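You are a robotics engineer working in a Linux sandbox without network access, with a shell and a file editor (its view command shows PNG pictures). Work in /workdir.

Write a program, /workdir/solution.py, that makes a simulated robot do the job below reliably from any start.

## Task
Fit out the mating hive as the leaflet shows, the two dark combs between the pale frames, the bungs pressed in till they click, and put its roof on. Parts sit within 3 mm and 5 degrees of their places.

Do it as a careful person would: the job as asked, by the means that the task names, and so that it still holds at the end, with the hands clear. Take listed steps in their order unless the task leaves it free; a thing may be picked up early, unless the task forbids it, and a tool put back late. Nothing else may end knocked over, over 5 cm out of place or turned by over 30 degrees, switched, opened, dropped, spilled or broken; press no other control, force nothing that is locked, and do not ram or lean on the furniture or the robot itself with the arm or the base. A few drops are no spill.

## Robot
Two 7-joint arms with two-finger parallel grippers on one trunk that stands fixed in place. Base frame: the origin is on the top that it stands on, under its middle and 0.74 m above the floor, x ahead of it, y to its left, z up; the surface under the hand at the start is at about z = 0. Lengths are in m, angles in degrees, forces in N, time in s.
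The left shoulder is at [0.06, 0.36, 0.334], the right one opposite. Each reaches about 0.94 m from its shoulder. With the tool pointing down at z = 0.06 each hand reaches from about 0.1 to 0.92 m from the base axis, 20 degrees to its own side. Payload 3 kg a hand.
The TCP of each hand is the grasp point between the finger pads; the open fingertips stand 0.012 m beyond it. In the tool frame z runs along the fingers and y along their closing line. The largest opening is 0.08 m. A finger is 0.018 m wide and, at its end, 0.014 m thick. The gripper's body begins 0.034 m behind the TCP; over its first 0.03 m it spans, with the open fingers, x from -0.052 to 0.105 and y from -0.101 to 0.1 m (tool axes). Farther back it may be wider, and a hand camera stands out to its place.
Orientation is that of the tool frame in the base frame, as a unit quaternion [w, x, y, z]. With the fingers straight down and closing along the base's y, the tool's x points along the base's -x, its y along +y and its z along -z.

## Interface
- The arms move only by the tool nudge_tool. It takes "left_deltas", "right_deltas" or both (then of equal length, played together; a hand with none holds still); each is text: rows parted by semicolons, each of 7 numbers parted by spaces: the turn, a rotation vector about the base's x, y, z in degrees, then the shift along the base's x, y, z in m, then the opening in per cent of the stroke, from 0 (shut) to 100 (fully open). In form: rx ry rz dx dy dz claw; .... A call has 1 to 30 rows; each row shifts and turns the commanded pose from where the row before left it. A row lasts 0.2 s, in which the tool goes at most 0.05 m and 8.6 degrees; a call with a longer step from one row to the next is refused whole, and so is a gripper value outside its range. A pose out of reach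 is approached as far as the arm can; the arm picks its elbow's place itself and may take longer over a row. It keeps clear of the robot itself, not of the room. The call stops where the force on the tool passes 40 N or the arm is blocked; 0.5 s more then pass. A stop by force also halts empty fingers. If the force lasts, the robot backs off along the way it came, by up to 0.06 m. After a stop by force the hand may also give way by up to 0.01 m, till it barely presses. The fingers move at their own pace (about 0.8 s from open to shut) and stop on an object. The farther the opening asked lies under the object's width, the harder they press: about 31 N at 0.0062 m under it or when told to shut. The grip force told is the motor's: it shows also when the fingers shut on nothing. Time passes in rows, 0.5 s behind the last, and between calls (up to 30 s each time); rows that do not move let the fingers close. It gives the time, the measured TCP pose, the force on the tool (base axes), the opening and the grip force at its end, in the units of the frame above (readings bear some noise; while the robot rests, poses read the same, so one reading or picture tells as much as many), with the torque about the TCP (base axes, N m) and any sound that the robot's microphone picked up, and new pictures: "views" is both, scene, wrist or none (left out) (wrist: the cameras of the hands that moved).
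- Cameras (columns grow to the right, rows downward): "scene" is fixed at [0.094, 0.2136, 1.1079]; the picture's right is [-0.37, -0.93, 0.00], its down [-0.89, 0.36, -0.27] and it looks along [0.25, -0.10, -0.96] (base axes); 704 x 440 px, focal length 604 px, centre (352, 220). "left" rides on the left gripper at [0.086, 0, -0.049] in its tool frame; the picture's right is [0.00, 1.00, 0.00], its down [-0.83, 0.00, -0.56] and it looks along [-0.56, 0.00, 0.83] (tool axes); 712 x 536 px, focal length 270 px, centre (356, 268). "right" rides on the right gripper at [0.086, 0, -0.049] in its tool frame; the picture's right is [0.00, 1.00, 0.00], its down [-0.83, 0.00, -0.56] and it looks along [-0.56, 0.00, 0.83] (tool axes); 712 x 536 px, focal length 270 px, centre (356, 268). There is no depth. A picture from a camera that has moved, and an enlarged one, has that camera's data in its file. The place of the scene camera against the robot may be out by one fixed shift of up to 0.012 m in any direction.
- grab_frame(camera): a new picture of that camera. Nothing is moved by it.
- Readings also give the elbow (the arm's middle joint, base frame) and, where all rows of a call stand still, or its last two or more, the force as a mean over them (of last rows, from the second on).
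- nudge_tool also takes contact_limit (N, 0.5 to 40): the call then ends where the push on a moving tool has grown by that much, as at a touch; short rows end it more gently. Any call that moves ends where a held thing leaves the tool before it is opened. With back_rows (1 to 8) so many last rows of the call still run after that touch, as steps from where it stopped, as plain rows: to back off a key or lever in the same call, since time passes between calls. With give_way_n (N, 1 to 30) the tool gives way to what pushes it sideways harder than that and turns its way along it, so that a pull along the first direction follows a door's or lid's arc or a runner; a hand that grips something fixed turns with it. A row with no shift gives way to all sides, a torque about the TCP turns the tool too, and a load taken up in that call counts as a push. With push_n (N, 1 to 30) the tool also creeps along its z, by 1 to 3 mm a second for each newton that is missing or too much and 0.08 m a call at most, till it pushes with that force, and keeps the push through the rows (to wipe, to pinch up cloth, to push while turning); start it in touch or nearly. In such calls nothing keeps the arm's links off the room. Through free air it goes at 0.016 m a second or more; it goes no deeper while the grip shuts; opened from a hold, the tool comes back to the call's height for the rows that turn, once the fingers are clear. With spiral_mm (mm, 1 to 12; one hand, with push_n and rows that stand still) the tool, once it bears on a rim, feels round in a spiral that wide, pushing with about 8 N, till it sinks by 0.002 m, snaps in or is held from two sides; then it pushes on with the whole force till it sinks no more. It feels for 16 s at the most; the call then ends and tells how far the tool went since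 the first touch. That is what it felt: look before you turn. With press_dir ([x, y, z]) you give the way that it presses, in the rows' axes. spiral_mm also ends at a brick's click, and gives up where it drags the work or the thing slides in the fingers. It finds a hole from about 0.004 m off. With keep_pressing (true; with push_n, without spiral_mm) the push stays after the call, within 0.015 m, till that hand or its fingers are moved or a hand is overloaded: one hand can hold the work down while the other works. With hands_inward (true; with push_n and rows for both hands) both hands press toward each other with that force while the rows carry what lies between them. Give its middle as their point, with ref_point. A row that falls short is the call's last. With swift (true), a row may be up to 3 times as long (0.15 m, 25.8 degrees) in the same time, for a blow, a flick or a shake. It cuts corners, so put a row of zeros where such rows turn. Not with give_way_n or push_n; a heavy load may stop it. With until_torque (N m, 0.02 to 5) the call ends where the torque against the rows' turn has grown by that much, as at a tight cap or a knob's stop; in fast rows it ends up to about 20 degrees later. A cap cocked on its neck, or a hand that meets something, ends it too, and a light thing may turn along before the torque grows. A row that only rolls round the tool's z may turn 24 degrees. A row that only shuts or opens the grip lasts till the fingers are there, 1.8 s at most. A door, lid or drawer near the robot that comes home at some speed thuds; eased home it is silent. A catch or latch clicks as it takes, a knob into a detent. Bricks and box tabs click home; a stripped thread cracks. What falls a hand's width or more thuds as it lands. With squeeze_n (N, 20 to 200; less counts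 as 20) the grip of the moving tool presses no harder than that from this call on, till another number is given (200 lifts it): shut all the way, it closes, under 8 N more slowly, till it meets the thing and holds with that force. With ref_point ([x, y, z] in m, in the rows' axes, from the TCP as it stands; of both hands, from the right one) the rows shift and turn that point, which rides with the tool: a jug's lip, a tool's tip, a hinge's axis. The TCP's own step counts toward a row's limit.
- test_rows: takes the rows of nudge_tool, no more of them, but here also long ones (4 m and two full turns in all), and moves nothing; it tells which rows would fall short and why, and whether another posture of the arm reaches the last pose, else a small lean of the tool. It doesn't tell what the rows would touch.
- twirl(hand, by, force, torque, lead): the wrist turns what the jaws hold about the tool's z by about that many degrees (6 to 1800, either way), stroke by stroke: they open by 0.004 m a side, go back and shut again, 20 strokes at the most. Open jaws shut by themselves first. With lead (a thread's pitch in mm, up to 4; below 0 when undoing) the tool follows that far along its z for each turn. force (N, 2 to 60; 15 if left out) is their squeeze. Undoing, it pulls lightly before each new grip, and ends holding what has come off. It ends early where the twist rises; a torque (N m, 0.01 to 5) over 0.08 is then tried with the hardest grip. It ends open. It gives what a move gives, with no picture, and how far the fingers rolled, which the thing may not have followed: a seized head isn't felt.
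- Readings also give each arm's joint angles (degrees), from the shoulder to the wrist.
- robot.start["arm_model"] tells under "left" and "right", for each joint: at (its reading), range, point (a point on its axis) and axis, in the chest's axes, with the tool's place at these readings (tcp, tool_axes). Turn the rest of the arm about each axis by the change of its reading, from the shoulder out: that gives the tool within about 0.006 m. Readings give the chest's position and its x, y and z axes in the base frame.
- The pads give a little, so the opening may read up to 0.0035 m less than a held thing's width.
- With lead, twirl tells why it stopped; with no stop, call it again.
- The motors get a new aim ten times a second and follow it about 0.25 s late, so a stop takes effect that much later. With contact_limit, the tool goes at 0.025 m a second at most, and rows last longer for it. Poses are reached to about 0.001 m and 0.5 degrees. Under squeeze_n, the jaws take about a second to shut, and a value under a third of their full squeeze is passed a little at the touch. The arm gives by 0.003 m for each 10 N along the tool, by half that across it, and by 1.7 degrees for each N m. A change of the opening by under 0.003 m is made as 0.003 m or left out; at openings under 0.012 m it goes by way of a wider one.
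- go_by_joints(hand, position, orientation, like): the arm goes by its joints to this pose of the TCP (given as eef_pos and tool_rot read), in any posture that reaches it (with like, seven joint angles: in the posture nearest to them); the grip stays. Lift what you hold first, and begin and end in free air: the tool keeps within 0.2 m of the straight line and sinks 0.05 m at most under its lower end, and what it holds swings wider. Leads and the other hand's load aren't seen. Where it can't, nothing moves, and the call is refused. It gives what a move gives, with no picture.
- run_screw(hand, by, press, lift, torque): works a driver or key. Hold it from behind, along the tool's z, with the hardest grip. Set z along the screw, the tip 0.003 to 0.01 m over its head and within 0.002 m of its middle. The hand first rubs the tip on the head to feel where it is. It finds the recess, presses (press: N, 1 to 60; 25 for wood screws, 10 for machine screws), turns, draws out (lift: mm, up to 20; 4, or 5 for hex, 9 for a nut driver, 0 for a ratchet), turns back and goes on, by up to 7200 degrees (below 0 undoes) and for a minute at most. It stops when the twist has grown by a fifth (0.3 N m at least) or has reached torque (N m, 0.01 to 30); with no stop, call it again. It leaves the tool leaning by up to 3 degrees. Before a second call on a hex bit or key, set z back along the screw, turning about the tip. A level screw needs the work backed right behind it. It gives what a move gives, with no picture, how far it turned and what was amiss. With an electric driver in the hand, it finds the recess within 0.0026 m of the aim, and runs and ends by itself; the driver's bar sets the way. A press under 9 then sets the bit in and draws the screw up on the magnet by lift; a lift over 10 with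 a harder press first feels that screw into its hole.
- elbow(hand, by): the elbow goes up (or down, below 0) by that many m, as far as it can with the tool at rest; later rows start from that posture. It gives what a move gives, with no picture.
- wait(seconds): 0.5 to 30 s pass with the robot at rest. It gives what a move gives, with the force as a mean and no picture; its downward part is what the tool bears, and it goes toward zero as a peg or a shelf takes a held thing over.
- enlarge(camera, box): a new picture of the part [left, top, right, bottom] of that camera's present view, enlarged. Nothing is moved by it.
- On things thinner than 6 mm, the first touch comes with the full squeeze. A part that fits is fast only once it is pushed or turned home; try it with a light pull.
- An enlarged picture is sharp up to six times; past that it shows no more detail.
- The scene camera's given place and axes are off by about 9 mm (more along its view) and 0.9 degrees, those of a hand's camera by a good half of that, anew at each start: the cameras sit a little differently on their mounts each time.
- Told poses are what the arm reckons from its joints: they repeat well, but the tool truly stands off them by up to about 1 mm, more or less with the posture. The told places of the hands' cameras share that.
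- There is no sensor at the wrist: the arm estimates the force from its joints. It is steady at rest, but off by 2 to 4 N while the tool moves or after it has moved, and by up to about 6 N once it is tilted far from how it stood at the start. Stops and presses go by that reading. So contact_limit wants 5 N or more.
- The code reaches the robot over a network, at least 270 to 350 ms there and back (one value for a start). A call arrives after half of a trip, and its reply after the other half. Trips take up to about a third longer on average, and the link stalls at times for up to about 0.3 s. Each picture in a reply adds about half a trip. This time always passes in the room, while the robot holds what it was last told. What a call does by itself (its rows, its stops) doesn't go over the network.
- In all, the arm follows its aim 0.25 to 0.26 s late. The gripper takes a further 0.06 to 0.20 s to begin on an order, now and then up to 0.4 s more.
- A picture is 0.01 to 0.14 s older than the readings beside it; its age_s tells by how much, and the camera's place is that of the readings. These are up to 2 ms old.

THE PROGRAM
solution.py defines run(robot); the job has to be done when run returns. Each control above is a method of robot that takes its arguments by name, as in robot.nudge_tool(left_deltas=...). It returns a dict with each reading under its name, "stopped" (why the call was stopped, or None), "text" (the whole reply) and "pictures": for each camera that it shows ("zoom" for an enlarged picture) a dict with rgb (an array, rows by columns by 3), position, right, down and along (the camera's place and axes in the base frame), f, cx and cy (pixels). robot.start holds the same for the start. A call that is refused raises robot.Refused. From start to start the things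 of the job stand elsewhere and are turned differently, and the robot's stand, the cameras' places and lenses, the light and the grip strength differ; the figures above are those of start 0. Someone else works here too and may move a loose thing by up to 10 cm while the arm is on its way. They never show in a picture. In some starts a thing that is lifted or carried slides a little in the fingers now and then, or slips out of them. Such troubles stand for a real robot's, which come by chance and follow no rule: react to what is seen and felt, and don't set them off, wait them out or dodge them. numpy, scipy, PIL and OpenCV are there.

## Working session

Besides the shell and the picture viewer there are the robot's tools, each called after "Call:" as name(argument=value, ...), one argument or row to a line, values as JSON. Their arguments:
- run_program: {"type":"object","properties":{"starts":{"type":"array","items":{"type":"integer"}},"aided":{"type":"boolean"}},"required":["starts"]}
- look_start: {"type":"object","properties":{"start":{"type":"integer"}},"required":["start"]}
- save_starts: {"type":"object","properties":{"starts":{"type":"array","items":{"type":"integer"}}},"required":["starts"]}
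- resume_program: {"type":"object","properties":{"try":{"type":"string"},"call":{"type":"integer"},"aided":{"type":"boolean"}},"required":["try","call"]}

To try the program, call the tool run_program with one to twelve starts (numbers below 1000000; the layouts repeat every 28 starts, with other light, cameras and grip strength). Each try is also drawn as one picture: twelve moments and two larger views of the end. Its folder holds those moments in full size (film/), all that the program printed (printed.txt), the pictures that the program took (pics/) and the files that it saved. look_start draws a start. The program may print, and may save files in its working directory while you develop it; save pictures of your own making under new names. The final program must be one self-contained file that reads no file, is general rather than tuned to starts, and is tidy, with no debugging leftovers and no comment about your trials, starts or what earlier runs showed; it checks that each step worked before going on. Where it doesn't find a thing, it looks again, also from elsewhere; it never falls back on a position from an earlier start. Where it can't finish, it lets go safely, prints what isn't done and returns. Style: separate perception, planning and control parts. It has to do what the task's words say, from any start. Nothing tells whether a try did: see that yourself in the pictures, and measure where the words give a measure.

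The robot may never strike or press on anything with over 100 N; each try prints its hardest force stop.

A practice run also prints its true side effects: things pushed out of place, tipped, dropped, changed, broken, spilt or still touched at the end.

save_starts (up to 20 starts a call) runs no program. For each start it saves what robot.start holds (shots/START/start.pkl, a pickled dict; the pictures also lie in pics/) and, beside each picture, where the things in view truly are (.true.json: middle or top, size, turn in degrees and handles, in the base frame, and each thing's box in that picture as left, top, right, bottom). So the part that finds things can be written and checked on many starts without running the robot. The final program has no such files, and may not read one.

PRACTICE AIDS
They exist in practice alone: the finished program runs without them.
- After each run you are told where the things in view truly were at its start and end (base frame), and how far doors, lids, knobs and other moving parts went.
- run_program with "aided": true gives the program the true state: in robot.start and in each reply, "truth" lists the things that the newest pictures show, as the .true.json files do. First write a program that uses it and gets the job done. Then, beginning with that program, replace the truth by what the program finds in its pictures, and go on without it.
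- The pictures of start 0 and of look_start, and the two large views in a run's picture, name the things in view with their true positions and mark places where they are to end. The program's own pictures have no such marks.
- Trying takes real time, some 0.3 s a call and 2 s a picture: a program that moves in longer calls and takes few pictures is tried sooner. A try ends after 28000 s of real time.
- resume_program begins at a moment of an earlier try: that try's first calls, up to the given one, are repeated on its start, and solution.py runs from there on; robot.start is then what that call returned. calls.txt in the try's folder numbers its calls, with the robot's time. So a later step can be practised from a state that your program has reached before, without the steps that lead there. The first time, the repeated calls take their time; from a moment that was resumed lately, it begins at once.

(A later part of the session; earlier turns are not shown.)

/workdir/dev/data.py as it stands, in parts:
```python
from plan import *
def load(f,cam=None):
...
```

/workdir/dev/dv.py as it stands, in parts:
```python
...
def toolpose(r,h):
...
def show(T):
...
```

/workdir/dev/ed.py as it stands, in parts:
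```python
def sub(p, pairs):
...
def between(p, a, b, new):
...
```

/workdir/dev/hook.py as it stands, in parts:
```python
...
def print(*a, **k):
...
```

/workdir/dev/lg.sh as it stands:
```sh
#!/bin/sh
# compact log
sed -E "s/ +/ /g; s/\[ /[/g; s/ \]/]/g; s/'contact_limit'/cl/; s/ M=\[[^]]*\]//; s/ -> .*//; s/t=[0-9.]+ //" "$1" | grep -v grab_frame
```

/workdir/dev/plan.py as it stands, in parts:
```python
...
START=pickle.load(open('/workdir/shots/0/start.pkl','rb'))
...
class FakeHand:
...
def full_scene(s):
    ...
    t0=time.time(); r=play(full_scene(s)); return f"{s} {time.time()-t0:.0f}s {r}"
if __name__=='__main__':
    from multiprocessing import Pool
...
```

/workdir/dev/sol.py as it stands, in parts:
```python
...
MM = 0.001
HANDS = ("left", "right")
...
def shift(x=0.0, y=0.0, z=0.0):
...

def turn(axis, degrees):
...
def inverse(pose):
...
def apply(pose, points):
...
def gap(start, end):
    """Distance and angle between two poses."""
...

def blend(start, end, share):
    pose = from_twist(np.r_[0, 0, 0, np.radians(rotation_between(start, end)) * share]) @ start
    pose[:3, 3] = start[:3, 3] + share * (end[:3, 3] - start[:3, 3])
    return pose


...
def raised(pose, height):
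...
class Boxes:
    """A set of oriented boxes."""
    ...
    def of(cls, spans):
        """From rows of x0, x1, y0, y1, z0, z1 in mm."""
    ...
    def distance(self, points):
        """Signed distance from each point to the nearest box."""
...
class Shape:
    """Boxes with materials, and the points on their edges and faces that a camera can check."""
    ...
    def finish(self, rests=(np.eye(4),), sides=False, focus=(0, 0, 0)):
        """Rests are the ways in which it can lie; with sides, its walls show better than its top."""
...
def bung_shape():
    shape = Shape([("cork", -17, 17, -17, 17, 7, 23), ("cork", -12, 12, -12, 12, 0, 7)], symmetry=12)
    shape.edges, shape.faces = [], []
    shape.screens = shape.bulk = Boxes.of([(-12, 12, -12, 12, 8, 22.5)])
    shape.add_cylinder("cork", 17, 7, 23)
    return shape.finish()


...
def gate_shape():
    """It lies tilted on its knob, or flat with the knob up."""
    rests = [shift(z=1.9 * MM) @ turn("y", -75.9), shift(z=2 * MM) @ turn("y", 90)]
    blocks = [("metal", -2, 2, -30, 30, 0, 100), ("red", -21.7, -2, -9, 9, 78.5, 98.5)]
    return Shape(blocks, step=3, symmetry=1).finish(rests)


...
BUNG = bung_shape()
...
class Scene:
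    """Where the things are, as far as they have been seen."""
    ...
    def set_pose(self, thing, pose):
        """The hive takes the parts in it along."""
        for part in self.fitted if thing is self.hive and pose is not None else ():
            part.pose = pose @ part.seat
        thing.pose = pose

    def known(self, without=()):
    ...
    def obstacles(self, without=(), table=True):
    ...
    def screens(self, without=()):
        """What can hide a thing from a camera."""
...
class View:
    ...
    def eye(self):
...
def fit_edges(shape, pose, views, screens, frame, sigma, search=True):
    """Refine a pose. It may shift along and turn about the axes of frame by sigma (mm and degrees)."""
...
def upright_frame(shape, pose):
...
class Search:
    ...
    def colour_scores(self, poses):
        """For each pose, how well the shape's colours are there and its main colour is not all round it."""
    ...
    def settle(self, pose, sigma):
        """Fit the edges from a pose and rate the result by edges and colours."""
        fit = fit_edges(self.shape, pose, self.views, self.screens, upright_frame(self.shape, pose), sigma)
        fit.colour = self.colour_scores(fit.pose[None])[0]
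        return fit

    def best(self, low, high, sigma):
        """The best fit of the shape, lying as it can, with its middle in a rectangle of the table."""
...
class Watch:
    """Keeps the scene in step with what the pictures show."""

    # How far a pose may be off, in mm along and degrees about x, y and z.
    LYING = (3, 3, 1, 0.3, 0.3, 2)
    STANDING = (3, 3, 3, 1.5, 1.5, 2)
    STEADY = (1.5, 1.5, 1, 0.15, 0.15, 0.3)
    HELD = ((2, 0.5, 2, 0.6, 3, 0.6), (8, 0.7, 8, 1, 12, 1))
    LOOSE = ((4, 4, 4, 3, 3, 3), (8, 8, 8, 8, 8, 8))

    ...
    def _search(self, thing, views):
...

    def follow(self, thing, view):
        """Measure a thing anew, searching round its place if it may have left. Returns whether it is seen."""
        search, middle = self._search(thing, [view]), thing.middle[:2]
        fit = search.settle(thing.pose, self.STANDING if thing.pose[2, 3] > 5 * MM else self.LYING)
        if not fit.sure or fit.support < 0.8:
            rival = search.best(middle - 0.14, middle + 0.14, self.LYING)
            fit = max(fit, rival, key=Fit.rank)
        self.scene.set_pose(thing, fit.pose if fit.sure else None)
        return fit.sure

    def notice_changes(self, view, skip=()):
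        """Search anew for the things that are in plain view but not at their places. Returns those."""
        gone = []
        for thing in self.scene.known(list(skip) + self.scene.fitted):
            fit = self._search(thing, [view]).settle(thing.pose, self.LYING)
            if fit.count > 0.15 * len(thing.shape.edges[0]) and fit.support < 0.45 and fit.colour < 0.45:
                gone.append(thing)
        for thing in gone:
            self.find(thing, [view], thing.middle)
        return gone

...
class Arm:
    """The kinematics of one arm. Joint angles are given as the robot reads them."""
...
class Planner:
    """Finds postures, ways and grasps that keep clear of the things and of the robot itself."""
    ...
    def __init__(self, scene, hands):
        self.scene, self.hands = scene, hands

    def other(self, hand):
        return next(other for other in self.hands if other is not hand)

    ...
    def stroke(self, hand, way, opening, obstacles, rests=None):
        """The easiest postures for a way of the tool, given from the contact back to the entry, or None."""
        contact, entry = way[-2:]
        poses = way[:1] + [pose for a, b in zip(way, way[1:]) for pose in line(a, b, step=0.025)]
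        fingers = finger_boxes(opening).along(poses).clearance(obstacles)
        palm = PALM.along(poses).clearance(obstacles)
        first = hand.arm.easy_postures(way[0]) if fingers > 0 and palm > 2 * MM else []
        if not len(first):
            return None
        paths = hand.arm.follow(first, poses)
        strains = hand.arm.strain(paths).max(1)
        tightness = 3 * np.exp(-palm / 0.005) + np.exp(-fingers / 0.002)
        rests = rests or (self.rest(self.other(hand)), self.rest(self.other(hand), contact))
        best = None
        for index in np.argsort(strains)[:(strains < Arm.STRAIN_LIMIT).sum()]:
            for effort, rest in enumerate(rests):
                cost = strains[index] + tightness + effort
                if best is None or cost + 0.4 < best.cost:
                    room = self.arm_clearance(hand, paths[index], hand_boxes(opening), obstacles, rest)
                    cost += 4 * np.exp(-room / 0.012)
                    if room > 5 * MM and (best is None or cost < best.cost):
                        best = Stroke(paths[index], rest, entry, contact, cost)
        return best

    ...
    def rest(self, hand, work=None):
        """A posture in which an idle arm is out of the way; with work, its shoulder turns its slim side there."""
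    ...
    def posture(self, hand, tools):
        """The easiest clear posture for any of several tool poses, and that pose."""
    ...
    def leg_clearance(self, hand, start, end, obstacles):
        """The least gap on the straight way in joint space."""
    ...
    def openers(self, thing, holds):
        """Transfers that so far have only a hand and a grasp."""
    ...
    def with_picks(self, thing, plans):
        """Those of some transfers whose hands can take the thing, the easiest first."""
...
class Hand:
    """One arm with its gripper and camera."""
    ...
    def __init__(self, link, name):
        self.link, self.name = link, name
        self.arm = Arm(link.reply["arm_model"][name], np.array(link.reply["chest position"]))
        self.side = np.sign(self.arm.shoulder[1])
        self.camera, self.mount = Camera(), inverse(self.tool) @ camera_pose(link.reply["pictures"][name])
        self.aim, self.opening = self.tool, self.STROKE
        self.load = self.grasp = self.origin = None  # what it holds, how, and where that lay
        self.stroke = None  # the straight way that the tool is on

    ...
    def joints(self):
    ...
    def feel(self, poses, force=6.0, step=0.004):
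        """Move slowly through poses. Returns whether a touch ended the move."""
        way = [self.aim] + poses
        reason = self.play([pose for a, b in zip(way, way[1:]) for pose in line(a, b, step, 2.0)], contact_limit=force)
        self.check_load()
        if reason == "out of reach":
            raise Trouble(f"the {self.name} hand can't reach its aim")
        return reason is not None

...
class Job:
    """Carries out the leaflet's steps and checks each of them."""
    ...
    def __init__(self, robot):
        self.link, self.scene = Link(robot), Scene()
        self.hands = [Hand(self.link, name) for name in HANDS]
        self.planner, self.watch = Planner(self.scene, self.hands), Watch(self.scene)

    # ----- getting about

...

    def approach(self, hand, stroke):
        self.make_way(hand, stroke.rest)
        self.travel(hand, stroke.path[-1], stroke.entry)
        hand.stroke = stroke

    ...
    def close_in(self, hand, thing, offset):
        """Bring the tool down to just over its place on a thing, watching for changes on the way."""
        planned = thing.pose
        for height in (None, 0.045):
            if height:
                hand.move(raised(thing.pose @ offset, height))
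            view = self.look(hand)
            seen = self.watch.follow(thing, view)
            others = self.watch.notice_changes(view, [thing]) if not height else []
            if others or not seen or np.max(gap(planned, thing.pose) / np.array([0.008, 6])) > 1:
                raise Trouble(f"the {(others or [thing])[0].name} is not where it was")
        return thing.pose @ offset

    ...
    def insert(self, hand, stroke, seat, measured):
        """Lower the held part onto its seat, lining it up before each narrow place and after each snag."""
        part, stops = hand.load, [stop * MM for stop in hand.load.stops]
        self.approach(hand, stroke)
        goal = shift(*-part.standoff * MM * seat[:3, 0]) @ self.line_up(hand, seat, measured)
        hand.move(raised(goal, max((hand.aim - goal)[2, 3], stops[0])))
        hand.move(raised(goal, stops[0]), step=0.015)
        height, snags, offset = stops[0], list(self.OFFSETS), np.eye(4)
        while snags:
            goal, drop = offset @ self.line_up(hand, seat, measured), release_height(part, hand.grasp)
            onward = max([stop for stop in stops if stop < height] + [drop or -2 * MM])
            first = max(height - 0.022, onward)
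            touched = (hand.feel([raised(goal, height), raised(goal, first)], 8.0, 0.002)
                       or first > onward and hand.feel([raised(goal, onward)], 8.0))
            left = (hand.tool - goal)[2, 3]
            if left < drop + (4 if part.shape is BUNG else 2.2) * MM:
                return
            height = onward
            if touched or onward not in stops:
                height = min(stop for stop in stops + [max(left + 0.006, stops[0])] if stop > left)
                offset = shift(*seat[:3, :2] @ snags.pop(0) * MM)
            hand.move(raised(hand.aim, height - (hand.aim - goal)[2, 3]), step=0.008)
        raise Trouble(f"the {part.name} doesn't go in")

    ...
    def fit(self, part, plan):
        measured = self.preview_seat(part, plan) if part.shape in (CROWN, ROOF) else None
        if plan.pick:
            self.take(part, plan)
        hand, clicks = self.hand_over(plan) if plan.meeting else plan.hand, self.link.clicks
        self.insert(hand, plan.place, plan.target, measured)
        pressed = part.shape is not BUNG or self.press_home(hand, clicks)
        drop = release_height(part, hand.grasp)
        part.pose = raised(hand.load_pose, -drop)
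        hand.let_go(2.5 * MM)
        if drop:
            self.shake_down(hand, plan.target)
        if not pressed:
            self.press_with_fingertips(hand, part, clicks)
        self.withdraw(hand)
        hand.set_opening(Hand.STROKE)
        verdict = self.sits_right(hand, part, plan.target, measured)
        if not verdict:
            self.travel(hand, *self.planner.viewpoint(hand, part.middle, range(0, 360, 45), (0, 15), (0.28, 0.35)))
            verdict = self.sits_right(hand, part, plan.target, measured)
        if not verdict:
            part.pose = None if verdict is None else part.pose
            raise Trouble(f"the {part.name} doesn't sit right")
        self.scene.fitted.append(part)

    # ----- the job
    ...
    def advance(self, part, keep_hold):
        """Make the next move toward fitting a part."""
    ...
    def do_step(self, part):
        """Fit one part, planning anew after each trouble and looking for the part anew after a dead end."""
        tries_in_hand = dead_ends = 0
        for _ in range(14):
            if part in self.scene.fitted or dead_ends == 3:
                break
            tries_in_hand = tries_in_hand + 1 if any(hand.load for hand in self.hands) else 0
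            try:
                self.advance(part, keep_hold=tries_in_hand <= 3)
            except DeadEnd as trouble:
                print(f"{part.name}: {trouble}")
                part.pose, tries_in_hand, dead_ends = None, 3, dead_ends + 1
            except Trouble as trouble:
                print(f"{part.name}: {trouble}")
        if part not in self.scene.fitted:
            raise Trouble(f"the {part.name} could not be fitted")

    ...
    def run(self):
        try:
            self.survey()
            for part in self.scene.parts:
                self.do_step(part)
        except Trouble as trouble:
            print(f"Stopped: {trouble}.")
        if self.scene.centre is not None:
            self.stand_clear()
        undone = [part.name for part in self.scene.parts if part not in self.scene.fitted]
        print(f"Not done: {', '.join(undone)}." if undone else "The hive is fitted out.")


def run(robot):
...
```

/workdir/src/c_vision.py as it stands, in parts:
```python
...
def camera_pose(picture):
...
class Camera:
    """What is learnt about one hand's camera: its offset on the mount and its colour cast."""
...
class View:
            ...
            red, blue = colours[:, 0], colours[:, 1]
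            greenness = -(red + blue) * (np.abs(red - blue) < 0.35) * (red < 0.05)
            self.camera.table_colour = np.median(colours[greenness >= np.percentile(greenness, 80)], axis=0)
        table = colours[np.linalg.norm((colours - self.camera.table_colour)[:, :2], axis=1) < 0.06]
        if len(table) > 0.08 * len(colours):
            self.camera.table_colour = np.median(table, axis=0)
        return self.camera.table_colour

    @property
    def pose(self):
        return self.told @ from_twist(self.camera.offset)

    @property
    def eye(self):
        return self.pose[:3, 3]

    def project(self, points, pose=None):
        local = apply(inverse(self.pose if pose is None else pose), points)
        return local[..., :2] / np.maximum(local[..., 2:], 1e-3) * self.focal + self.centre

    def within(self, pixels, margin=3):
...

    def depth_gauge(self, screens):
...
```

View /tmp/m.jpg

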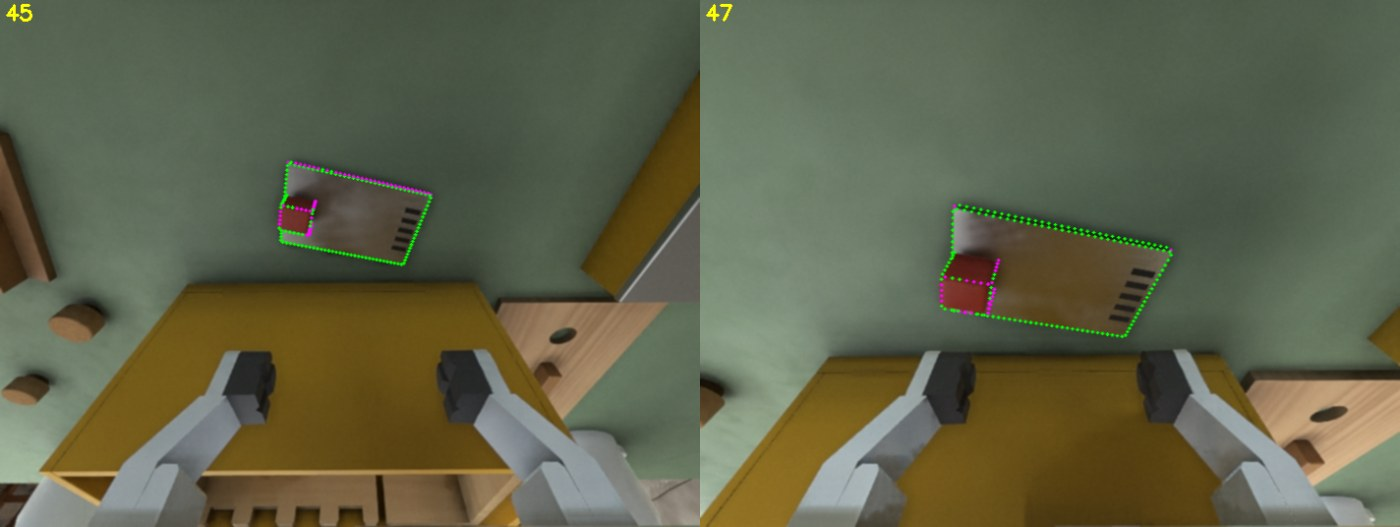

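```bash
cd /workdir/dev; cat > /tmp/t.py <<'E'
import sys; sys.path.insert(0,'/workdir/dev')
from data import *
import sol
v=load('/workdir/runs/020_start61/v268.pkl')
for k in ('first bung','second bung'): print(k, v.d['poses'][k] is not None and show(v.d['poses'][k]))
for k in (78.5,79.5,80.5,81.5):
  for d in (21.7,22):
    G=Shape([("metal", -2, 2, -30, 30, 0, 100), ("red", -d, -2, -9, 9, k, 98.5)],step=3,symmetry=1).finish([np.eye(4)])
    r=[]
    for n in (45,47,54,56):
        v=load(f'/workdir/runs/020_start72/v{n:03d}.pkl'); p=v.d['poses']['gate']
        r.append(fit_edges(G,p,[v],Boxes.of([]),upright_frame(G,p),Watch.LYING).support)
    print(k,d,np.round(r,2))
E
python3 /tmp/t.py; cd ..; sh dev/lg.sh runs/020_start61/log.txt | cut -c1-150 | grep -E "BUNG|PLAN.*bung|====.*bung" | head -30; sh dev/lg.sh runs/020_start57/log.txt | cut -c1-170 | awk '/==== roof/,0' | head -42
```

```text
first bung [217.4 234.4   0.3] [-0.04 -0.02 10.55]
second bung [218.3 234.6   0.4] [-0.04 -0.01 11.55]
78.5 21.7 [0.68 0.82 0.73 0.8 ]
78.5 22 [0.67 0.83 0.71 0.8 ]
79.5 21.7 [0.75 0.92 0.8  0.87]
79.5 22 [0.74 0.92 0.78 0.87]
80.5 21.7 [0.74 0.85 0.78 0.86]
80.5 22 [0.72 0.84 0.78 0.83]
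81.5 21.7 [0.7  0.8  0.75 0.79]
81.5 22 [0.68 0.84 0.74 0.8 ]
 best BUNG sup=0.98 col=0.95 n=541 [218.3 234.6 0.4] [-0.04 -0.02 10.6] 0.4s
 best BUNG sup=0.99 col=0.91 n=540 [218.3 234.6 0.4] [-0.04 -0.01 11.55] 0.4s
==== first bung (after call 263)
PLAN fit first bung right cost 3.7 tilt 15 [(0, 0, 23), 90, 34, 13.5, 16] 1.4s
 fit BUNG s=3 sup=0.81 n=54 d=[-0.93 0.05 -0.12] r=[0. -0. -0.06]
 fit BUNG s=3 sup=0.71 n=55 d=[0.18 0.02 -0.04] r=[0. -0.02 -0.02]
 best BUNG sup=0.80 col=0.82 n=57 [280.8 231.1 0.3] [-0. -0.03 -3.43] 0.0s
PLAN fit first bung right cost 3.1 tilt 15 [(0, 0, 23), 90, 34, 13.5, 16] 1.3s
 fit BUNG s=3 sup=0.98 n=54 d=[0.8 0.86 -0.09] r=[-0.01 -0.01 -0.03]
 fit BUNG s=3 sup=0.96 n=55 d=[0.42 -0.41 -0.17] r=[-0.01 0.01 0.07]
 fit BUNG s=2 sup=0.79 n=36 d=[0.19 -0.18 -0.63] r=[-0.05 -0.22 -0.]
 fit BUNG s=8 sup=0.85 n=35 d=[1.13 -0.19 -0.06] r=[-0.12 -2.56 -0.01]
 fit BUNG s=2 sup=0.77 n=35 d=[-0.2 0.07 -0.09] r=[0.01 1.13 0.]
 fit BUNG s=8 sup=0.85 n=36 d=[-1.61 0.15 -0.83] r=[0.02 4.93 0.01]
 fit BUNG s=1.5 sup=0.98 n=43 d=[1.02 -0.42 -0.45] r=[0.13 0.08 -0.01]
==== second bung (after call 292)
PLAN fit second bung right cost 1.6 tilt -0 [(0, 0, 23), 90, 34, 13.5, 16] 0.7s
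 fit BUNG s=3 sup=0.87 n=55 d=[-0.33 1.19 -0.12] r=[-0. -0. -0.02]
 fit BUNG s=3 sup=0.91 n=56 d=[0.75 -0.94 -0.38] r=[-0. -0. -0.03]
 fit BUNG s=2 sup=0.59 n=34 d=[-0.14 0.21 0.82] r=[0.1 -0.37 -0.]
 fit BUNG s=8 sup=0.67 n=34 d=[-1.82 0.71 -0.] r=[0.23 0.35 -0.01]
 fit BUNG s=2 sup=0.68 n=34 d=[0.13 -0.1 -0.43] r=[-0.03 0.08 0.]
 fit BUNG s=8 sup=0.69 n=34 d=[0.02 -0.11 -0.49] r=[-0.06 0.23 0.01]
 fit BUNG s=1.5 sup=0.93 n=54 d=[0.69 0.02 -0.2] r=[0.08 -0.08 0.02]
==== roof (after call 342)
PLAN fit roof right cost 0.7 tilt 0 [(0, 0, 64), 0, 16, 17, 24] 0.2s
STEP preview_seat
#343 nudge r n=1 p=[380.6 -360. 413.9] F=[-0.9 -0.1 1.4] w=79.4 
#344 go_by l n=1 p=[379.8 638.4 413.8] F=[-0.9 -0.4 -0.5] w=79.4 
#345 go_by r n=1 p=[325. 200.7 269.3] F=[-2.3 -1.1 1.4] w=79.4 
 fit HIVE s=1.5 sup=1.00 n=214 d=[-0.2 0.02 0.31] r=[-0.01 -0.02 0.]
STEP take
#347 nudge r n=1 p=[325.4 200.3 269.6] F=[-2.3 -1.1 1.3] w=39.5 
#348 go_by r n=1 p=[511.4 -87.2 269.8] F=[-0.8 -0.4 -0.1] w=39.5 
 fit ROOF s=3 sup=0.95 n=134 d=[0.17 0.06 -0.91] r=[0.09 -0. 0.08]
#350 nudge r n=6 p=[511.5 -88.6 101.4] F=[-0.5 0.1 3.2] w=39.5 
 fit ROOF s=3 sup=0.92 n=111 d=[-0.18 -1.68 0.24] r=[0.08 -0.12 0.02]
#352 nudge r n=12 {cl: 6.0} p=[511.8 -87.9 56.7] F=[-1.7 0.7 1.4] w=39.5 
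#353 nudge r n=1 p=[511.2 -87.6 56.7] F=[-1.1 -1.4 -0.2] w=16.1 
#354 nudge r n=4 p=[511.6 -87.1 86.7] F=[-0.5 -1.5 -1.4] w=16.1 
#355 nudge r n=7 p=[511.2 -87.3 181.5] F=[-1.6 0.1 1.6] w=0.0 stopped in row 4 (right hand): the held thing left the tool 
#356 nudge r n=1 p=[511.4 -87.1 181.9] F=[-1. 0. 1.8] w=39.9 
PRINT roof: the roof slipped out of the right hand
#357 go_by r n=1 p=[379.2 -359.8 414.] F=[-0.4 1.6 1.6] w=39.9 
#358 go_by l n=1 p=[422.6 389.3 359.9] F=[-0.7 -1. -0.1] w=79.4 
 best ROOF sup=0.92 col=0.63 n=215 [509.5 -89.2 -0.5] [0.13 0.03 172.63] 0.2s
PLAN fit roof right cost 0.7 tilt -0 [(0, 0, 64), 0, 16, 17, 24] 0.2s
STEP preview_seat
#360 nudge r n=1 p=[380.2 -359.9 413.8] F=[-1. 0.4 -0.1] w=80.1 
#361 go_by l n=1 p=[379.3 640.1 413.9] F=[0.5 -0.7 -0.2] w=79.4 
#362 go_by r n=1 p=[325.5 200.8 270.2] F=[0.5 0.6 -0.3] w=80.1 
 fit HIVE s=1.5 sup=1.00 n=214 d=[-0.14 0. 0.25] r=[-0.02 -0. -0.]
STEP take
#364 nudge r n=1 p=[325.6 200.7 270.] F=[1.1 0.7 0.6] w=39.9 
#365 go_by r n=1 p=[509.2 -88.5 270.1] F=[-0.9 -0.3 1.1] w=39.9 
 fit ROOF s=3 sup=0.92 n=160 d=[-2.4 -1.09 -1.77] r=[0.05 0.04 0.21]
#367 nudge r n=6 p=[512.4 -88.4 102.] F=[-1.4 0. 0.3] w=39.9 
 fit ROOF s=3 sup=0.93 n=112 d=[0.5 -1.83 -0.03] r=[-0.03 -0.05 -0.02]
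#369 nudge r n=12 {cl: 6.0} p=[511.5 -86.9 56.9] F=[-0.5 0.8 2.3] w=39.9 
#370 nudge r n=1 p=[511.3 -87. 57.] F=[-1.5 0.5 3.] w=16.1 
#371 nudge r n=4 p=[511. -86.8 86.9] F=[0.1 -0.2 -1.5] w=16.1 
#372 nudge r n=7 p=[511.4 -86.9 270.1] F=[-1.3 0.6 -3.5] w=16.1 
STEP insert
#373 go_by r n=1 p=[326.6 200. 269.9] F=[-1. 0.9 -2.2] w=16.1 
 fit ROOF s=2 sup=0.91 n=82 d=[0.1 -0.16 0.09] r=[-0.07 -0.02 -0.01]
#375 nudge r n=1 p=[324.3 200.9 269.1] F=[0.2 -2. -2.8] w=16.1 
```

```bash
cd /workdir; sh dev/lg.sh runs/020_start70/log.txt | cut -c1-170 | grep -E "BUNG|PLAN|==== " | head -30; cd dev; cat > st.py <<'E'
from data import *
def state(run,nn):
    st=pickle.load(open(f'/workdir/runs/{run}/state{nn}.pkl','rb')); sc=Scene(); by={t.name:t for t in sc.things}
    for n,p in st['poses'].items(): by[n].pose=p
    sc.centre,sc.fitted=st['centre'],[by[n] for n in st['fitted']]
    hands=[FakeHand(h) for h in HANDS]
    for h in hands: h.joints=np.array(st['reply'][h.name+'_joint angles'])
    return sc,hands,Planner(sc,hands)
E
cat > /tmp/t.py <<'E'
import sys; sys.path.insert(0,'/workdir/dev')
from st import *
sc,hands,P=state('020_start70','08'); b=sc.parts[8]
for t in sc.things: print(t.name,show(t.pose))
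pl=P.openers(b,b.holds); pk=P.with_picks(b,pl); print(len(pl),len(pk))
E
python3 /tmp/t.py
```

```text
 best BUNG sup=0.95 col=0.94 n=533 [345.1 192.3 -0.8] [-0.02 -0.02 8.04] 0.4s
 best BUNG sup=0.95 col=0.81 n=530 [345.1 192.2 -0.7] [-0.02 -0.02 10.27] 0.6s
==== gate (after call 22)
PLAN fit gate right cost 5.0 tilt -5 [(0, 0, 35), 90, 60, 12, 20] 1.1s
PLAN fit gate right cost 5.0 tilt -5 [(0, 0, 35), 90, 60, 12, 20] 1.1s
PLAN fit gate right cost 5.0 tilt -5 [(0, 0, 35), 90, 60, 12, 20] 1.1s
PLAN fit gate right cost 5.0 tilt -5 [(0, 0, 35), 90, 60, 12, 20] 1.1s
PLAN fit gate right cost 4.9 tilt -5 [(0, 0, 35), 90, 60, 12, 20] 1.1s
==== excluder (after call 78)
PLAN fit excluder left cost 1.0 tilt -0 [(0, 0, 112), 90, 6, 20, 14] 0.4s
==== feeder (after call 99)
PLAN relay feeder right cost 1.7 tilt -0 [(0, 0, 105), 90, 63, 22, 16] 1.2s
PLAN fit feeder left cost 1.6 tilt -0 [(0, 0, 105), 0, 12, 20, 20] 0.5s
==== first comb (after call 140)
PLAN fit first comb left cost 1.0 tilt -0 [(0, 0, 100), 90, 20, 12, 6] 0.4s
==== second comb (after call 165)
PLAN fit second comb left cost 1.6 tilt 0 [(0, 0, 100), 90, 20, 12, 6] 0.4s
==== first pale frame (after call 190)
PLAN fit first pale frame left cost 1.4 tilt 0 [(0, 0, 100), 90, 20, 12, 6] 0.4s
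==== second pale frame (after call 215)
PLAN fit second pale frame left cost 1.4 tilt 0 [(0, 0, 100), 90, 20, 12, 6] 0.4s
==== crown board (after call 240)
PLAN slide crown board left cost 9.9 d=[16.76 73.1 0.1] r=[0. 0. 0.] 3.2s
PLAN fit crown board left cost 3.7 tilt 0 [(0, 0, 26), 0, 14, 17, 24] 0.4s
==== first bung (after call 296)
 best BUNG sup=0.98 col=0.82 n=56 [298.7 341.2 -0.] [-0. -0.01 -4.34] 0.0s
 best BUNG sup=0.98 col=0.82 n=56 [298.7 341.3 -0.] [-0. -0.01 -4.34] 0.0s
hive [275.5 -49.9  -0.2] [ 0.   0.  -0.1]
leaflet [583.8 -37.1   2.3] [ 0.02 33.07  1.77]
roof [ 444.7 -343.7   -2.4] [ 0.01 -0.02  4.33]
excluder [275.7 -92.1  11.4] [   0.13    0.06 -179.64]
first comb [275.7 -29.6  24.4] [  -0.02   -0.1  -179.77]
second comb [276.    5.9  24.4] [   0.01   -0.06 -179.98]
first pale frame [276.2 -65.4  24.5] [  -0.23    0.02 -179.98]
second pale frame [275.1  42.7  24.7] [ -0.21   0.29 179.98]
rack [477.  244.2  -0.7] [ 0.19  0.02 -1.22]
crown board [276.3 -49.9 127.1] [-0.17  0.12 -0.16]
feeder [ 275.5 -128.2   11.4] [-0.21  0.13 -0.38]
first bung [345.1 192.3  -0.8] [-0.02 -0.02  8.04]
second bung [345.1 192.2  -0.7] [-0.02 -0.02 10.27]
gate [190.9 -49.6  12.5] [ 0.01 -0.89  0.04]
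168 26
```

```bash
cd /workdir; for s in 56 57 59 61 70; do echo == $s; python3 - <<E
import re,numpy as np
part=None
for l in open('runs/020_start$s/log.txt'):
    if l.startswith('===='): part=l.strip()
    m=re.search(r'fit (\w+) s=(2|8|4) sup=([\d.]+) n=(\d+) d=\[(.*?)\] r=\[(.*?)\]',l)
    if m:
        d=np.array(m[5].split(),float); r=np.array(m[6].split(),float)
        if (np.linalg.norm(d)>2.5 or np.linalg.norm(r)>2 or float(m[3])<.7) and not ($s==59 and 'feeder' in part): print(part,m[1],m[2],m[3],m[4],d,r)
E
done; grep -c TOUCH runs/020_start{56,57,61,70}/log.txt; sh dev/lg.sh runs/020_start56/log.txt | cut -c1-150 | awk '/==== first pale/,/==== second pale/' | tail -22;  sh dev/lg.sh runs/020_start56/log.txt | cut -c1-190 | awk '/==== first bung/,/==== second bung/' | tail -18
```

```text
== 56
==== first bung (after call 265) BUNG 2 0.76 34 [ 0.11  0.27 -0.09] [0.1  2.54 0.01]
==== first bung (after call 265) BUNG 8 0.88 34 [ 0.15  0.47 -0.23] [ 0.21  2.96 -0.  ]
==== second bung (after call 287) BUNG 8 0.88 37 [-0.44 -2.19 -1.17] [-2.79  0.26  0.01]
== 57
==== second comb (after call 190) COMB 2 0.58 83 [ 5.89  0.49 -1.7 ] [ 0.03 -3.1  -0.04]
==== second comb (after call 190) COMB 8 0.87 97 [-4.76  0.26 -8.57] [-0.04  3.05 -0.12]
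==== second comb (after call 190) COMB 2 0.93 91 [ 4.21 -0.59 -0.76] [-0.07 -2.72  0.01]
==== first pale frame (after call 215) FOUNDATION 2 0.93 86 [ 0.28 -0.29 -3.61] [ 0.02 -0.28 -0.09]
==== first bung (after call 290) BUNG 2 0.47 35 [-0.07 -2.59 -1.58] [-0.51 -0.    0.  ]
==== first bung (after call 290) BUNG 8 0.98 36 [ 0.13  2.21 -8.92] [ 2.64 -0.05 -0.01]
== 59
==== gate (after call 22) GATE 2 0.89 89 [ 1.42 -0.19 -2.78] [ 0.01 -3.77  0.04]
==== gate (after call 22) GATE 2 0.74 158 [ 0.03 -1.06  4.34] [0.76 0.46 0.38]
==== gate (after call 22) GATE 4 0.87 161 [-4.48 -1.65  4.4 ] [0.49 3.16 0.33]
==== gate (after call 22) GATE 2 0.62 107 [ 2.43 -1.68  1.65] [-0.59 -1.06 -0.35]
==== gate (after call 22) GATE 8 0.70 110 [ 2.1  -2.05  2.07] [-0.67 -1.32 -0.42]
== 61
==== first bung (after call 263) BUNG 8 0.85 35 [ 1.13 -0.19 -0.06] [-0.12 -2.56 -0.01]
==== first bung (after call 263) BUNG 8 0.85 36 [-1.61  0.15 -0.83] [0.02 4.93 0.01]
==== second bung (after call 292) BUNG 2 0.59 34 [-0.14  0.21  0.82] [ 0.1  -0.37 -0.  ]
==== second bung (after call 292) BUNG 8 0.67 34 [-1.82  0.71 -0.  ] [ 0.23  0.35 -0.01]
==== second bung (after call 292) BUNG 2 0.68 34 [ 0.13 -0.1  -0.43] [-0.03  0.08  0.  ]
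==== second bung (after call 292) BUNG 8 0.69 34 [ 0.02 -0.11 -0.49] [-0.06  0.23  0.01]
== 70
==== crown board (after call 240) CROWN 2 0.81 129 [-0.06  1.09 -0.85] [2.24 0.01 0.02]
runs/020_start56/log.txt:14
runs/020_start57/log.txt:17
runs/020_start61/log.txt:9
runs/020_start70/log.txt:9
#195 go_by l n=1 p=[324.8 84.7 271.2] F=[0.7 1.1 -0.8] w=19.1 
 fit FOUNDATION s=2 sup=0.92 n=127 d=[0.14 -0.55 -0.98] r=[0.06 -0.13 -0.14]
 fit HIVE s=1.5 sup=0.97 n=414 d=[-0.11 -1. -0.07] r=[0.05 0. -0.11]
#197 nudge l n=1 p=[325.5 83.2 271.] F=[0.9 1.1 0.2] w=19.1 
#198 nudge l n=2 p=[325.2 83.3 247.3] F=[-1.9 0.1 0.] w=19.1 
 fit FOUNDATION s=2 sup=0.91 n=131 d=[-0.08 0.26 0.35] r=[0.02 0.19 -0.01]
 fit HIVE s=1.5 sup=0.96 n=418 d=[-0.11 -0.85 0.25] r=[0.07 0.02 -0.13]
#200 nudge l n=12 {cl: 8.0} p=[325.5 84. 225.1] F=[-0.6 -1.6 0.8] w=19.1 
#201 nudge l n=19 {cl: 8.0} p=[325.9 83.6 153.2] F=[1.5 1.5 0.6] w=19.1 
#202 nudge l n=1 p=[325.9 83.6 153.3] F=[1.5 1.4 0.7] w=19.1 
 fit FOUNDATION s=2 sup=0.91 n=111 d=[1.09 0.16 0.32] r=[0.01 -0.56 0.01]
 fit HIVE s=1.5 sup=0.89 n=290 d=[0.13 -1.05 0.27] r=[0.09 0. -0.03]
#204 nudge l n=8 {cl: 8.0} p=[325.1 83. 138.3] F=[2.4 -1.2 0.8] w=19.1 
#205 nudge l n=1 p=[325.1 83. 138.4] F=[2.1 -1.1 1.] w=22.3 
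#206 nudge l n=10 p=[325.3 83. 138.] F=[-0.7 -1.5 -0.2] w=22.3 
#207 nudge l n=4 p=[325.2 83.5 167.9] F=[0.6 0.7 -0.3] w=22.3 
#208 nudge l n=4 p=[324.8 83.4 272.5] F=[-0.1 -0.5 0.3] w=22.3 
#209 nudge l n=1 p=[324.9 83.3 272.] F=[0. -0.5 0.5] w=79.6 
STEP sits_right
 fit HIVE s=1.5 sup=0.97 n=443 d=[-0.2 -0.89 0.01] r=[0.06 -0. -0.13]
 fit FOUNDATION s=1.5 sup=1.00 n=109 d=[-1.09 0.04 0.38] r=[-0.02 0.15 0.38]
==== second pale frame (after call 210)
 fit BUNG s=8 sup=0.88 n=34 d=[0.15 0.47 -0.23] r=[0.21 2.96 -0.]
 fit CROWN s=1.5 sup=0.87 n=203 d=[-0.15 -0.38 0.03] r=[-0.06 0.01 0.03]
#277 nudge l n=1 p=[324.9 24.5 270.2] F=[0.1 0.1 0.2] w=31.9 
#278 nudge l n=7 p=[324.9 24.4 174.4] F=[-0.3 1.2 1.] w=31.9 
 fit BUNG s=2 sup=0.84 n=34 d=[-0.38 -0.15 0.53] r=[-0.05 0.42 -0.]
 fit CROWN s=1.5 sup=0.84 n=134 d=[-0.23 -0.11 0.27] r=[-0.06 0. -0.01]
#280 nudge l n=12 {cl: 8.0} p=[325.3 24. 153.6] F=[0.2 0.6 -1.1] w=31.9 
#281 nudge l n=2 {cl: 8.0} p=[325.5 23.8 151.5] F=[-0.4 -0.4 1.1] w=31.9 stopped in row 2 (left hand): TOUCH 
STEP press_home
#282 nudge l n=9 {cl: 24.0} p=[325.4 23.5 149.8] F=[0.2 -0.2 1.5] w=31.9 stopped in row 8 (left hand): TOUCH ['heard: snap']
#283 nudge l n=1 p=[325.4 23.5 149.7] F=[0.8 -0.4 0.1] w=37.0 
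#284 nudge l n=4 p=[325.2 24.8 179.5] F=[-0.7 -0.4 -0.5] w=37.0 
#285 nudge l n=4 p=[324.7 24.4 270.1] F=[-0.2 0.2 1.4] w=37.0 
#286 nudge l n=1 p=[324.9 24.3 269.8] F=[-0.4 0.1 1.6] w=79.8 
STEP sits_right
 fit CROWN s=1.5 sup=0.89 n=173 d=[-0.18 -0.3 0.15] r=[-0.05 0.04 0.09]
 fit BUNG s=1.5 sup=0.89 n=56 d=[-0.58 -0.04 -0.62] r=[-0.04 -0.1 0.]
==== second bung (after call 287)
```

```bash
cd /workdir/dev; cat > /tmp/e.py <<'E'
import sys; sys.path.insert(0,'/workdir/dev')
from ed import *
sub('src/b_things.py',[
('''    shape.screens = shape.bulk = Boxes.of([(-12, 12, -12, 12, 8, 22.5)])
''','''    shape.screens, shape.bulk = Boxes.of([(-12, 12, -12, 12, 8, 22.5)]), Boxes.of([(-15, 15, -15, 15, 7, 23)])
'''),
('("red", -21.7, -2, -9, 9, 78.5, 98.5)','("red", -21.7, -2, -9, 9, 79.7, 98.5)')])
sub('src/c_vision.py',[
('''    @property
    def sure(self):
        return self.support > 0.65 and self.quality > 0.33
''','''    @property
    def sure(self):
        return self.support > 0.65 and self.quality > 0.33

    @property
    def sharp(self):
        """Whether the edges alone settle it, whatever colour a shiny face mirrors."""
        return self.support > 0.8 and self.count >= 30
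''')])
sub('src/d_detect.py',[
('''        fit.colour = self.colour_scores(fit.pose[None])[0]
''','''        if self.screens.distance(apply(fit.pose, [self.shape.middle]))[0] > 0:
            fit.colour = self.colour_scores(fit.pose[None])[0]
''')])
between('src/d_detect.py','    def follow(self, thing, view):','    def notice_changes(','''    def follow(self, thing, view):
        """Measure a thing anew, searching round its place if it may have left. Returns whether it is seen."""
        search, middle = self._search(thing, [view]), thing.middle[:2]
        fit = search.settle(thing.pose, self.STANDING if thing.pose[2, 3] > 5 * MM else self.LYING)
        seen = fit.sharp or fit.sure or fit.support > 0.7 and fit.count >= 60
        if not fit.sharp:
            rival = search.best(middle - 0.14, middle + 0.14, self.LYING)
            if rival.sure and (not seen or rival.support > fit.support + 0.1):
                fit, seen = rival, True
        self.scene.set_pose(thing, fit.pose if seen else None)
        return seen

''')
sub('src/f_planner.py',[
('''        self.scene, self.hands = scene, hands

    def other''','''        self.scene, self.hands = scene, hands
        self.failures = []  # hands and contacts of the strokes that went wrong in the present step

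    def other'''),
('''        tightness = 3 * np.exp(-palm / 0.005) + np.exp(-fingers / 0.002)
''','''        tightness = 3 * np.exp(-palm / 0.005) + np.exp(-fingers / 0.002)
        tightness += 1.5 * sum(who is hand and close(failed, contact, 0.04, 20) for who, failed in self.failures)
''')])
sub('src/a_geometry.py',[('''def blend(start, end, share):''','''def close(one, two, distance, degrees):
    return bool(np.all(np.array(gap(one, two)) < (distance, degrees)))


def blend(start, end, share):''')])
sub('src/h_job.py',[
('''        self.planner, self.watch = Planner(self.scene, self.hands), Watch(self.scene)
''','''        self.planner, self.watch = Planner(self.scene, self.hands), Watch(self.scene)
        self.attempts = []  # hands and contacts of the strokes begun in the present move
'''),
('''    def approach(self, hand, stroke):
''','''    def approach(self, hand, stroke):
        self.attempts.append((hand, stroke.contact))
'''),
('''np.max(gap(planned, thing.pose) / np.array([0.008, 6])) > 1:''','''not close(planned, thing.pose, 0.008, 6):'''),
('''            if left < drop + (4 if part.shape is BUNG else 2.2) * MM:''','''            if left < drop + 4.3 * MM and (touched or onward not in stops):'''),
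('''        part.pose = pose
        return bool(np.linalg.norm(part.middle - apply(seat, part.shape.middle)) < 3 * MM and gap(seat, pose)[1] < 5)
''','''        part.pose, middle = pose, shift(*part.shape.middle)
        return close(pose @ middle, seat @ middle, 3 * MM, 5)
'''),
('''        self.scene.fitted.append(part)
''','''        part.pose = self.scene.hive.pose @ part.seat
        self.scene.fitted.append(part)
'''),
('''        tries_in_hand = dead_ends = 0
''','''        tries_in_hand, dead_ends, self.planner.failures = 0, 0, []
'''),
('''            try:
                self.advance(part''','''            self.attempts = []
            try:
                self.advance(part'''),
('''            except Trouble as trouble:
                print(f"{part.name}: {trouble}")
        if part not in''','''            except Trouble as trouble:
                print(f"{part.name}: {trouble}")
                self.planner.failures += self.attempts[-1:]
        if part not in'''),
])
E
python3 /tmp/e.py; sh build.sh; cat > fake.py <<'E'
# kinematic dry run of the whole job on the truth: finds route / planning troubles
from plan import *
import sol, io, contextlib
class FakeLink:
    def __init__(s): s.reply=dict(START); s.clicks=0
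class KinHand(Hand):
    def __init__(s,link,name,rng):
        s.q=np.array(START[name+'_joint angles']); s.w=.08; s.rng=rng; s.link=link; s.name=name
        s.arm=Arm(START['arm_model'][name],np.array(START['chest position'])); s.moves=0
        s.side=np.sign(s.arm.shoulder[1]); s.camera=Camera(); s.mount=inverse(toolpose(START,name))@camera_pose(START['pictures'][name])
        s.aim,s.opening=s.tool,.08; s.load=s.grasp=s.origin=s.stroke=None
    tool=property(lambda s:s.arm.tool(s.q)); joints=property(lambda s:s.q); width=property(lambda s:s.w); holds_on=property(lambda s:True)
    def go(s,posture,tool=None):
        s.q=posture if tool is None else s.arm.follow(posture[None],[tool]*3)[0,-1]; s.aim=s.tool; s.moves+=1
    def play(s,poses,**o):
        s.q=s.arm.follow(s.q[None],poses)[0,-1]; s.aim=poses[-1]; s.w=s.opening
        if (s.q<s.arm.limits[:,0]-1).any() or (s.q>s.arm.limits[:,1]+1).any(): print('LIMIT',s.name,s.q.round())
        if o.get('contact_limit')==5.0: s.q=s.arm.follow(s.q[None],[raised(s.aim,.006)])[0,-1]; s.aim=s.tool; return 'touch'
        if o.get('contact_limit')==24.0: s.link.clicks+=1
    def grip(s,thing,grasp): Hand.grip(s,thing,grasp); s.w=grasp.hold.width*MM
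    def look(s,other): return None
class FakeWatch:
    def follow(s,*a): return True
    def notice_changes(s,*a): return []
    def steady_pose(s,thing,*a): return thing.pose
    def free_pose(s,shape,pose,*a): return pose
    def find(s,*a): return False
def make_job(sc,seed=0):
    rng=np.random.default_rng(seed); j=Job.__new__(Job); j.link=FakeLink(); j.scene=sc; j.attempts=[]
    j.hands=[KinHand(j.link,h,rng) for h in HANDS]; j.planner=Planner(sc,j.hands); j.watch=FakeWatch(); j.survey=lambda:None
    for h in j.hands: h.go(j.planner.rest(h))
    return j
def one(a):
    s,seed=a; rng=np.random.default_rng(seed); sc=full_scene(s); sc.centre=sc.centre*[1,1,0]
    if s==16: sc.gate.pose=shift(.469,-.018,.012)@turn('z',-13+90)@turn('y',90)@shift(.01,0,-.05)
    for t in sc.things: t.pose=shift(*rng.normal(0,.0007,2))@t.pose@turn('z',rng.normal(0,.2))
    j=make_job(sc,seed); out=io.StringIO(); t0=time.time(); j.sits_right=lambda *a:True
    with contextlib.redirect_stdout(out): j.run()
    return f"{s} {time.time()-t0:.0f}s go={sum(h.moves for h in j.hands)} "+out.getvalue().replace('The hive is fitted out.','OK').replace('\n',' | ')[:600]
if __name__=='__main__':
    from multiprocessing import Pool
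    seed=int(sys.argv[1])
    for r in Pool(2).imap(one,[(s,seed) for s in list(map(int,sys.argv[2:])) or range(28)]): print(r,flush=True)
E
OMP_NUM_THREADS=1 timeout 560 python3 fake.py 0
```

```text
0 16s go=38 OK | 
1 8s go=37 LIMIT left [ -81.  -68.  109.  144.  101.   49. -215.] | LIMIT left [ -85.  -72.  115.  140.  108.   47. -218.] | LIMIT left [ -85.  -72.  115.  140.  108.   47. -218.] | LIMIT left [ -83.  -69.  111.  143.  103.   48. -216.] | OK | 
2 8s go=37 OK | 
3 9s go=41 OK | 
4 20s go=37 OK | 
5 17s go=42 OK | 
6 10s go=37 OK | 
7 12s go=40 OK | 
8 27s go=60 feeder: the right arm has no clear way | feeder: the right arm has no clear way | feeder: the right arm has no clear way | feeder: the right arm has no clear way | feeder: the right arm has no clear way | feeder: the right arm has no clear way | feeder: the right arm has no clear way | feeder: the right arm has no clear way | OK | 
9 19s go=12 gate: the left arm has no clear way | gate: the left arm has no clear way | gate: the left arm has no clear way | gate: the left arm has no clear way | gate: there is no way to put the gate back | gate: there is no way to put the gate back | gate: there is no way to put the gate back | Stopped: the gate could not be fitted. | left hand: there is no way to put the gate back | Not done: gate, excluder, feeder, first comb, second comb, first pale frame, second pale frame, crown board, first bung, second bung, roof. | 
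10 12s go=34 gate: the left arm has no clear way | gate: the left arm has no clear way | gate: the left arm has no clear way | gate: the left arm has no clear way | gate: there is no way to take the gate to its seat | gate: the gate isn't found | gate: the gate isn't found | Stopped: the gate could not be fitted. | Not done: gate, excluder, feeder, first comb, second comb, first pale frame, second pale frame, crown board, first bung, second bung, roof. | 
11 12s go=38 OK | 
12 11s go=8 excluder: the left arm has no clear way | excluder: the left arm has no clear way | excluder: the left arm has no clear way | excluder: the left arm has no clear way | excluder: the left arm has no clear way | excluder: the left arm has no clear way | excluder: the left arm has no clear way | excluder: the left arm has no clear way | excluder: the left arm has no clear way | excluder: the left arm has no clear way | excluder: the left arm has no clear way | excluder: the left arm has no clear way | excluder: the left arm has no clear way | excluder: the left arm has no clear way | Stopped: the
13 15s go=45 LIMIT left [ 179.   40. -135.  156.   32.   59.  -69.] | first bung: the left arm has no clear way | first bung: the left arm has no clear way | first bung: the left arm has no clear way | first bung: the left arm has no clear way | LIMIT left [-117.  -20.  171.  157.   42.    4.  -75.] | LIMIT left [-117.  -20.  171.  157.   42.    4.  -75.] | OK | 
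14 85s go=17 gate: the right arm has no clear way | gate: there is no way to take the gate to its seat | gate: the right arm has no clear way | gate: the right arm has no clear way | gate: the right arm has no clear way | gate: the right arm has no clear way | gate: the right arm has no clear way | gate: the right arm has no clear way | gate: the right arm has no clear way | gate: the right arm has no clear way | gate: the right arm has no clear way | gate: the right arm has no clear way | gate: the right arm has no clear way | gate: the right arm has no clear way | Stopped: the gate could not be fitted. |
15 10s go=32 gate: the left arm has no clear way | gate: the left arm has no clear way | gate: the left arm has no clear way | gate: the left arm has no clear way | gate: there is no way to take the gate to its seat | gate: the gate isn't found | gate: the gate isn't found | Stopped: the gate could not be fitted. | Not done: gate, excluder, feeder, first comb, second comb, first pale frame, second pale frame, crown board, first bung, second bung, roof. | 
16 20s go=38 OK | 
17 7s go=36 OK | 
18 11s go=41 OK | multiprocessing.pool.RemoteTraceback: 
"""
Traceback (most recent call last):
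  File "/workdir/dev/fake.py", line 36, in one
    for t in sc.things: t.pose=shift(*rng.normal(0,.0007,2))@t.pose@turn('z',rng.normal(0,.2))
                               ~~~~~~~~~~~~~~~~~~~~~~~~~~~~~^~~~~~~
ValueError: matmul: Input operand 1 does not have enough dimensions (has 0, gufunc core with signature (n?,k),(k,m?)->(n?,m?) requires 1)
"""

The above exception was the direct cause of the following exception:

Traceback (most recent call last):
  File "/workdir/dev/fake.py", line 43, in <module>
    for r in Pool(2).imap(one,[(s,seed) for s in list(map(int,sys.argv[2:])) or range(28)]): print(r,flush=True)
             ~~~~~~~~~~~~^^^^^^^^^^^^^^^^^^^^^^^^^^^^^^^^^^^^^^^^^^^^^^^^^^^^^^^^^^^^^^^^^^
ValueError: matmul: Input operand 1 does not have enough dimensions (has 0, gufunc core with signature (n?,k),(k,m?)->(n?,m?) requires 1)
```

```bash
cd /workdir/dev; sed -i 's/^    for t in sc.things: t.pose=shift(\*rng/    if sc.leaflet.pose is None: sc.leaflet.pose=shift(*sc.centre)@shift(.313,0,0)@turn("y",33)\n    for t in sc.things: t.pose=shift(*rng/' fake.py; cat > /tmp/t.py <<'E'
import sys; sys.path.insert(0,'/workdir/dev')
from fake import *
np.set_printoptions(precision=3)
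for s in range(28):
    m=[t.name for t in full_scene(s).things if t.pose is None]
    if m: print(s,m)
r0=Planner.route; cases=[]
class Stop(Exception): pass
def route(self,hand,goal):
    try: return r0(self,hand,goal)
    except Trouble:
        ob=self.scene.obstacles([hand.load]); o=self.other(hand)
        if sys._getframe(2).f_code.co_name=='make_way' and not getattr(self,'once',0): self.once=1; raise
        print(S,sys._getframe(2).f_code.co_name,hand.name,hand.load and hand.load.name,'from',hand.joints.round(),hand.tool[:3,3],'to',goal.round(),hand.arm.tool(goal)[:3,3],'other',o.tool[:3,3],
          'clear',round(self.leg_clearance(hand,hand.joints,hand.joints,ob),3),round(self.leg_clearance(hand,goal,goal,ob),3),round(self.leg_clearance(hand,hand.joints,goal,ob),3)); raise Stop
Planner.route=route
for S in (8,9,10,12,13,14,15):
    try: one((S,0))
    except Stop: pass
E
sed -i 's/^        print(S,/        print(file=sys.stderr); sys.stdout=sys.stderr; print(S,/' /tmp/t.py; python3 /tmp/t.py 2>&1 | grep -v '^$'
```

```text
8 approach right feeder from [  55.   32.   26.   85.  -15.   66. -182.] [0.245 0.315 0.27 ] to [ 55. -10.  -0. 139.  -0.  50. -35.] [0.325 0.021 0.27 ] other [0.38  0.55  0.414] clear -0.022 0.03 -0.022
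9 approach left gate from [  44.  -20.   -9.  145.   64.   41. -101.] [0.42  0.027 0.357] to [ 95.  23. -15. 112.   1.  45.  80.] [ 0.17  -0.25   0.182] other [ 0.21  -0.7    0.584] clear 0.03 0.007 -0.008
10 approach left gate from [  44.  -20.   -9.  145.   64.   41. -101.] [0.42  0.027 0.357] to [ 95.  23. -15. 112.   1.  45.  80.] [ 0.17  -0.25   0.182] other [ 0.21  -0.7    0.584] clear 0.03 0.007 -0.008
12 approach left None from [ 85.  17. -10. 105.  -2.  56.  77.] [ 0.227 -0.25   0.27 ] to [ 40.   4.   2. 124.  -0.  53.  38.] [ 0.47  -0.001  0.27 ] other [ 0.38  -0.7    0.414] clear -0.02 0.03 -0.02
13 approach left first bung from [ 179.   40. -135.  156.   32.   59.  -69.] [0.316 0.108 0.27 ] to [ 65.  12.  -2. 113.   1.  56. -57.] [ 0.326 -0.175  0.27 ] other [ 0.38  -0.55   0.414] clear 0.03 0.03 -1.0
14 hand_over right gate from [  76.    6.    3.  121.   -0.   53. -146.] [0.171 0.186 0.27 ] to [ 48. -17. -10. 144.  35.  38. -77.] [ 0.42  -0.027  0.327] other [0.38  0.4   0.414] clear -0.022 0.03 -0.022
15 approach left gate from [  44.  -20.   -9.  145.   64.   41. -101.] [0.42  0.027 0.357] to [ 95.  23. -15. 112.   1.  45.  80.] [ 0.17  -0.25   0.182] other [ 0.21  -0.7    0.584] clear 0.03 0.007 -0.008
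19 ['crown board']
20 ['second bung']
```

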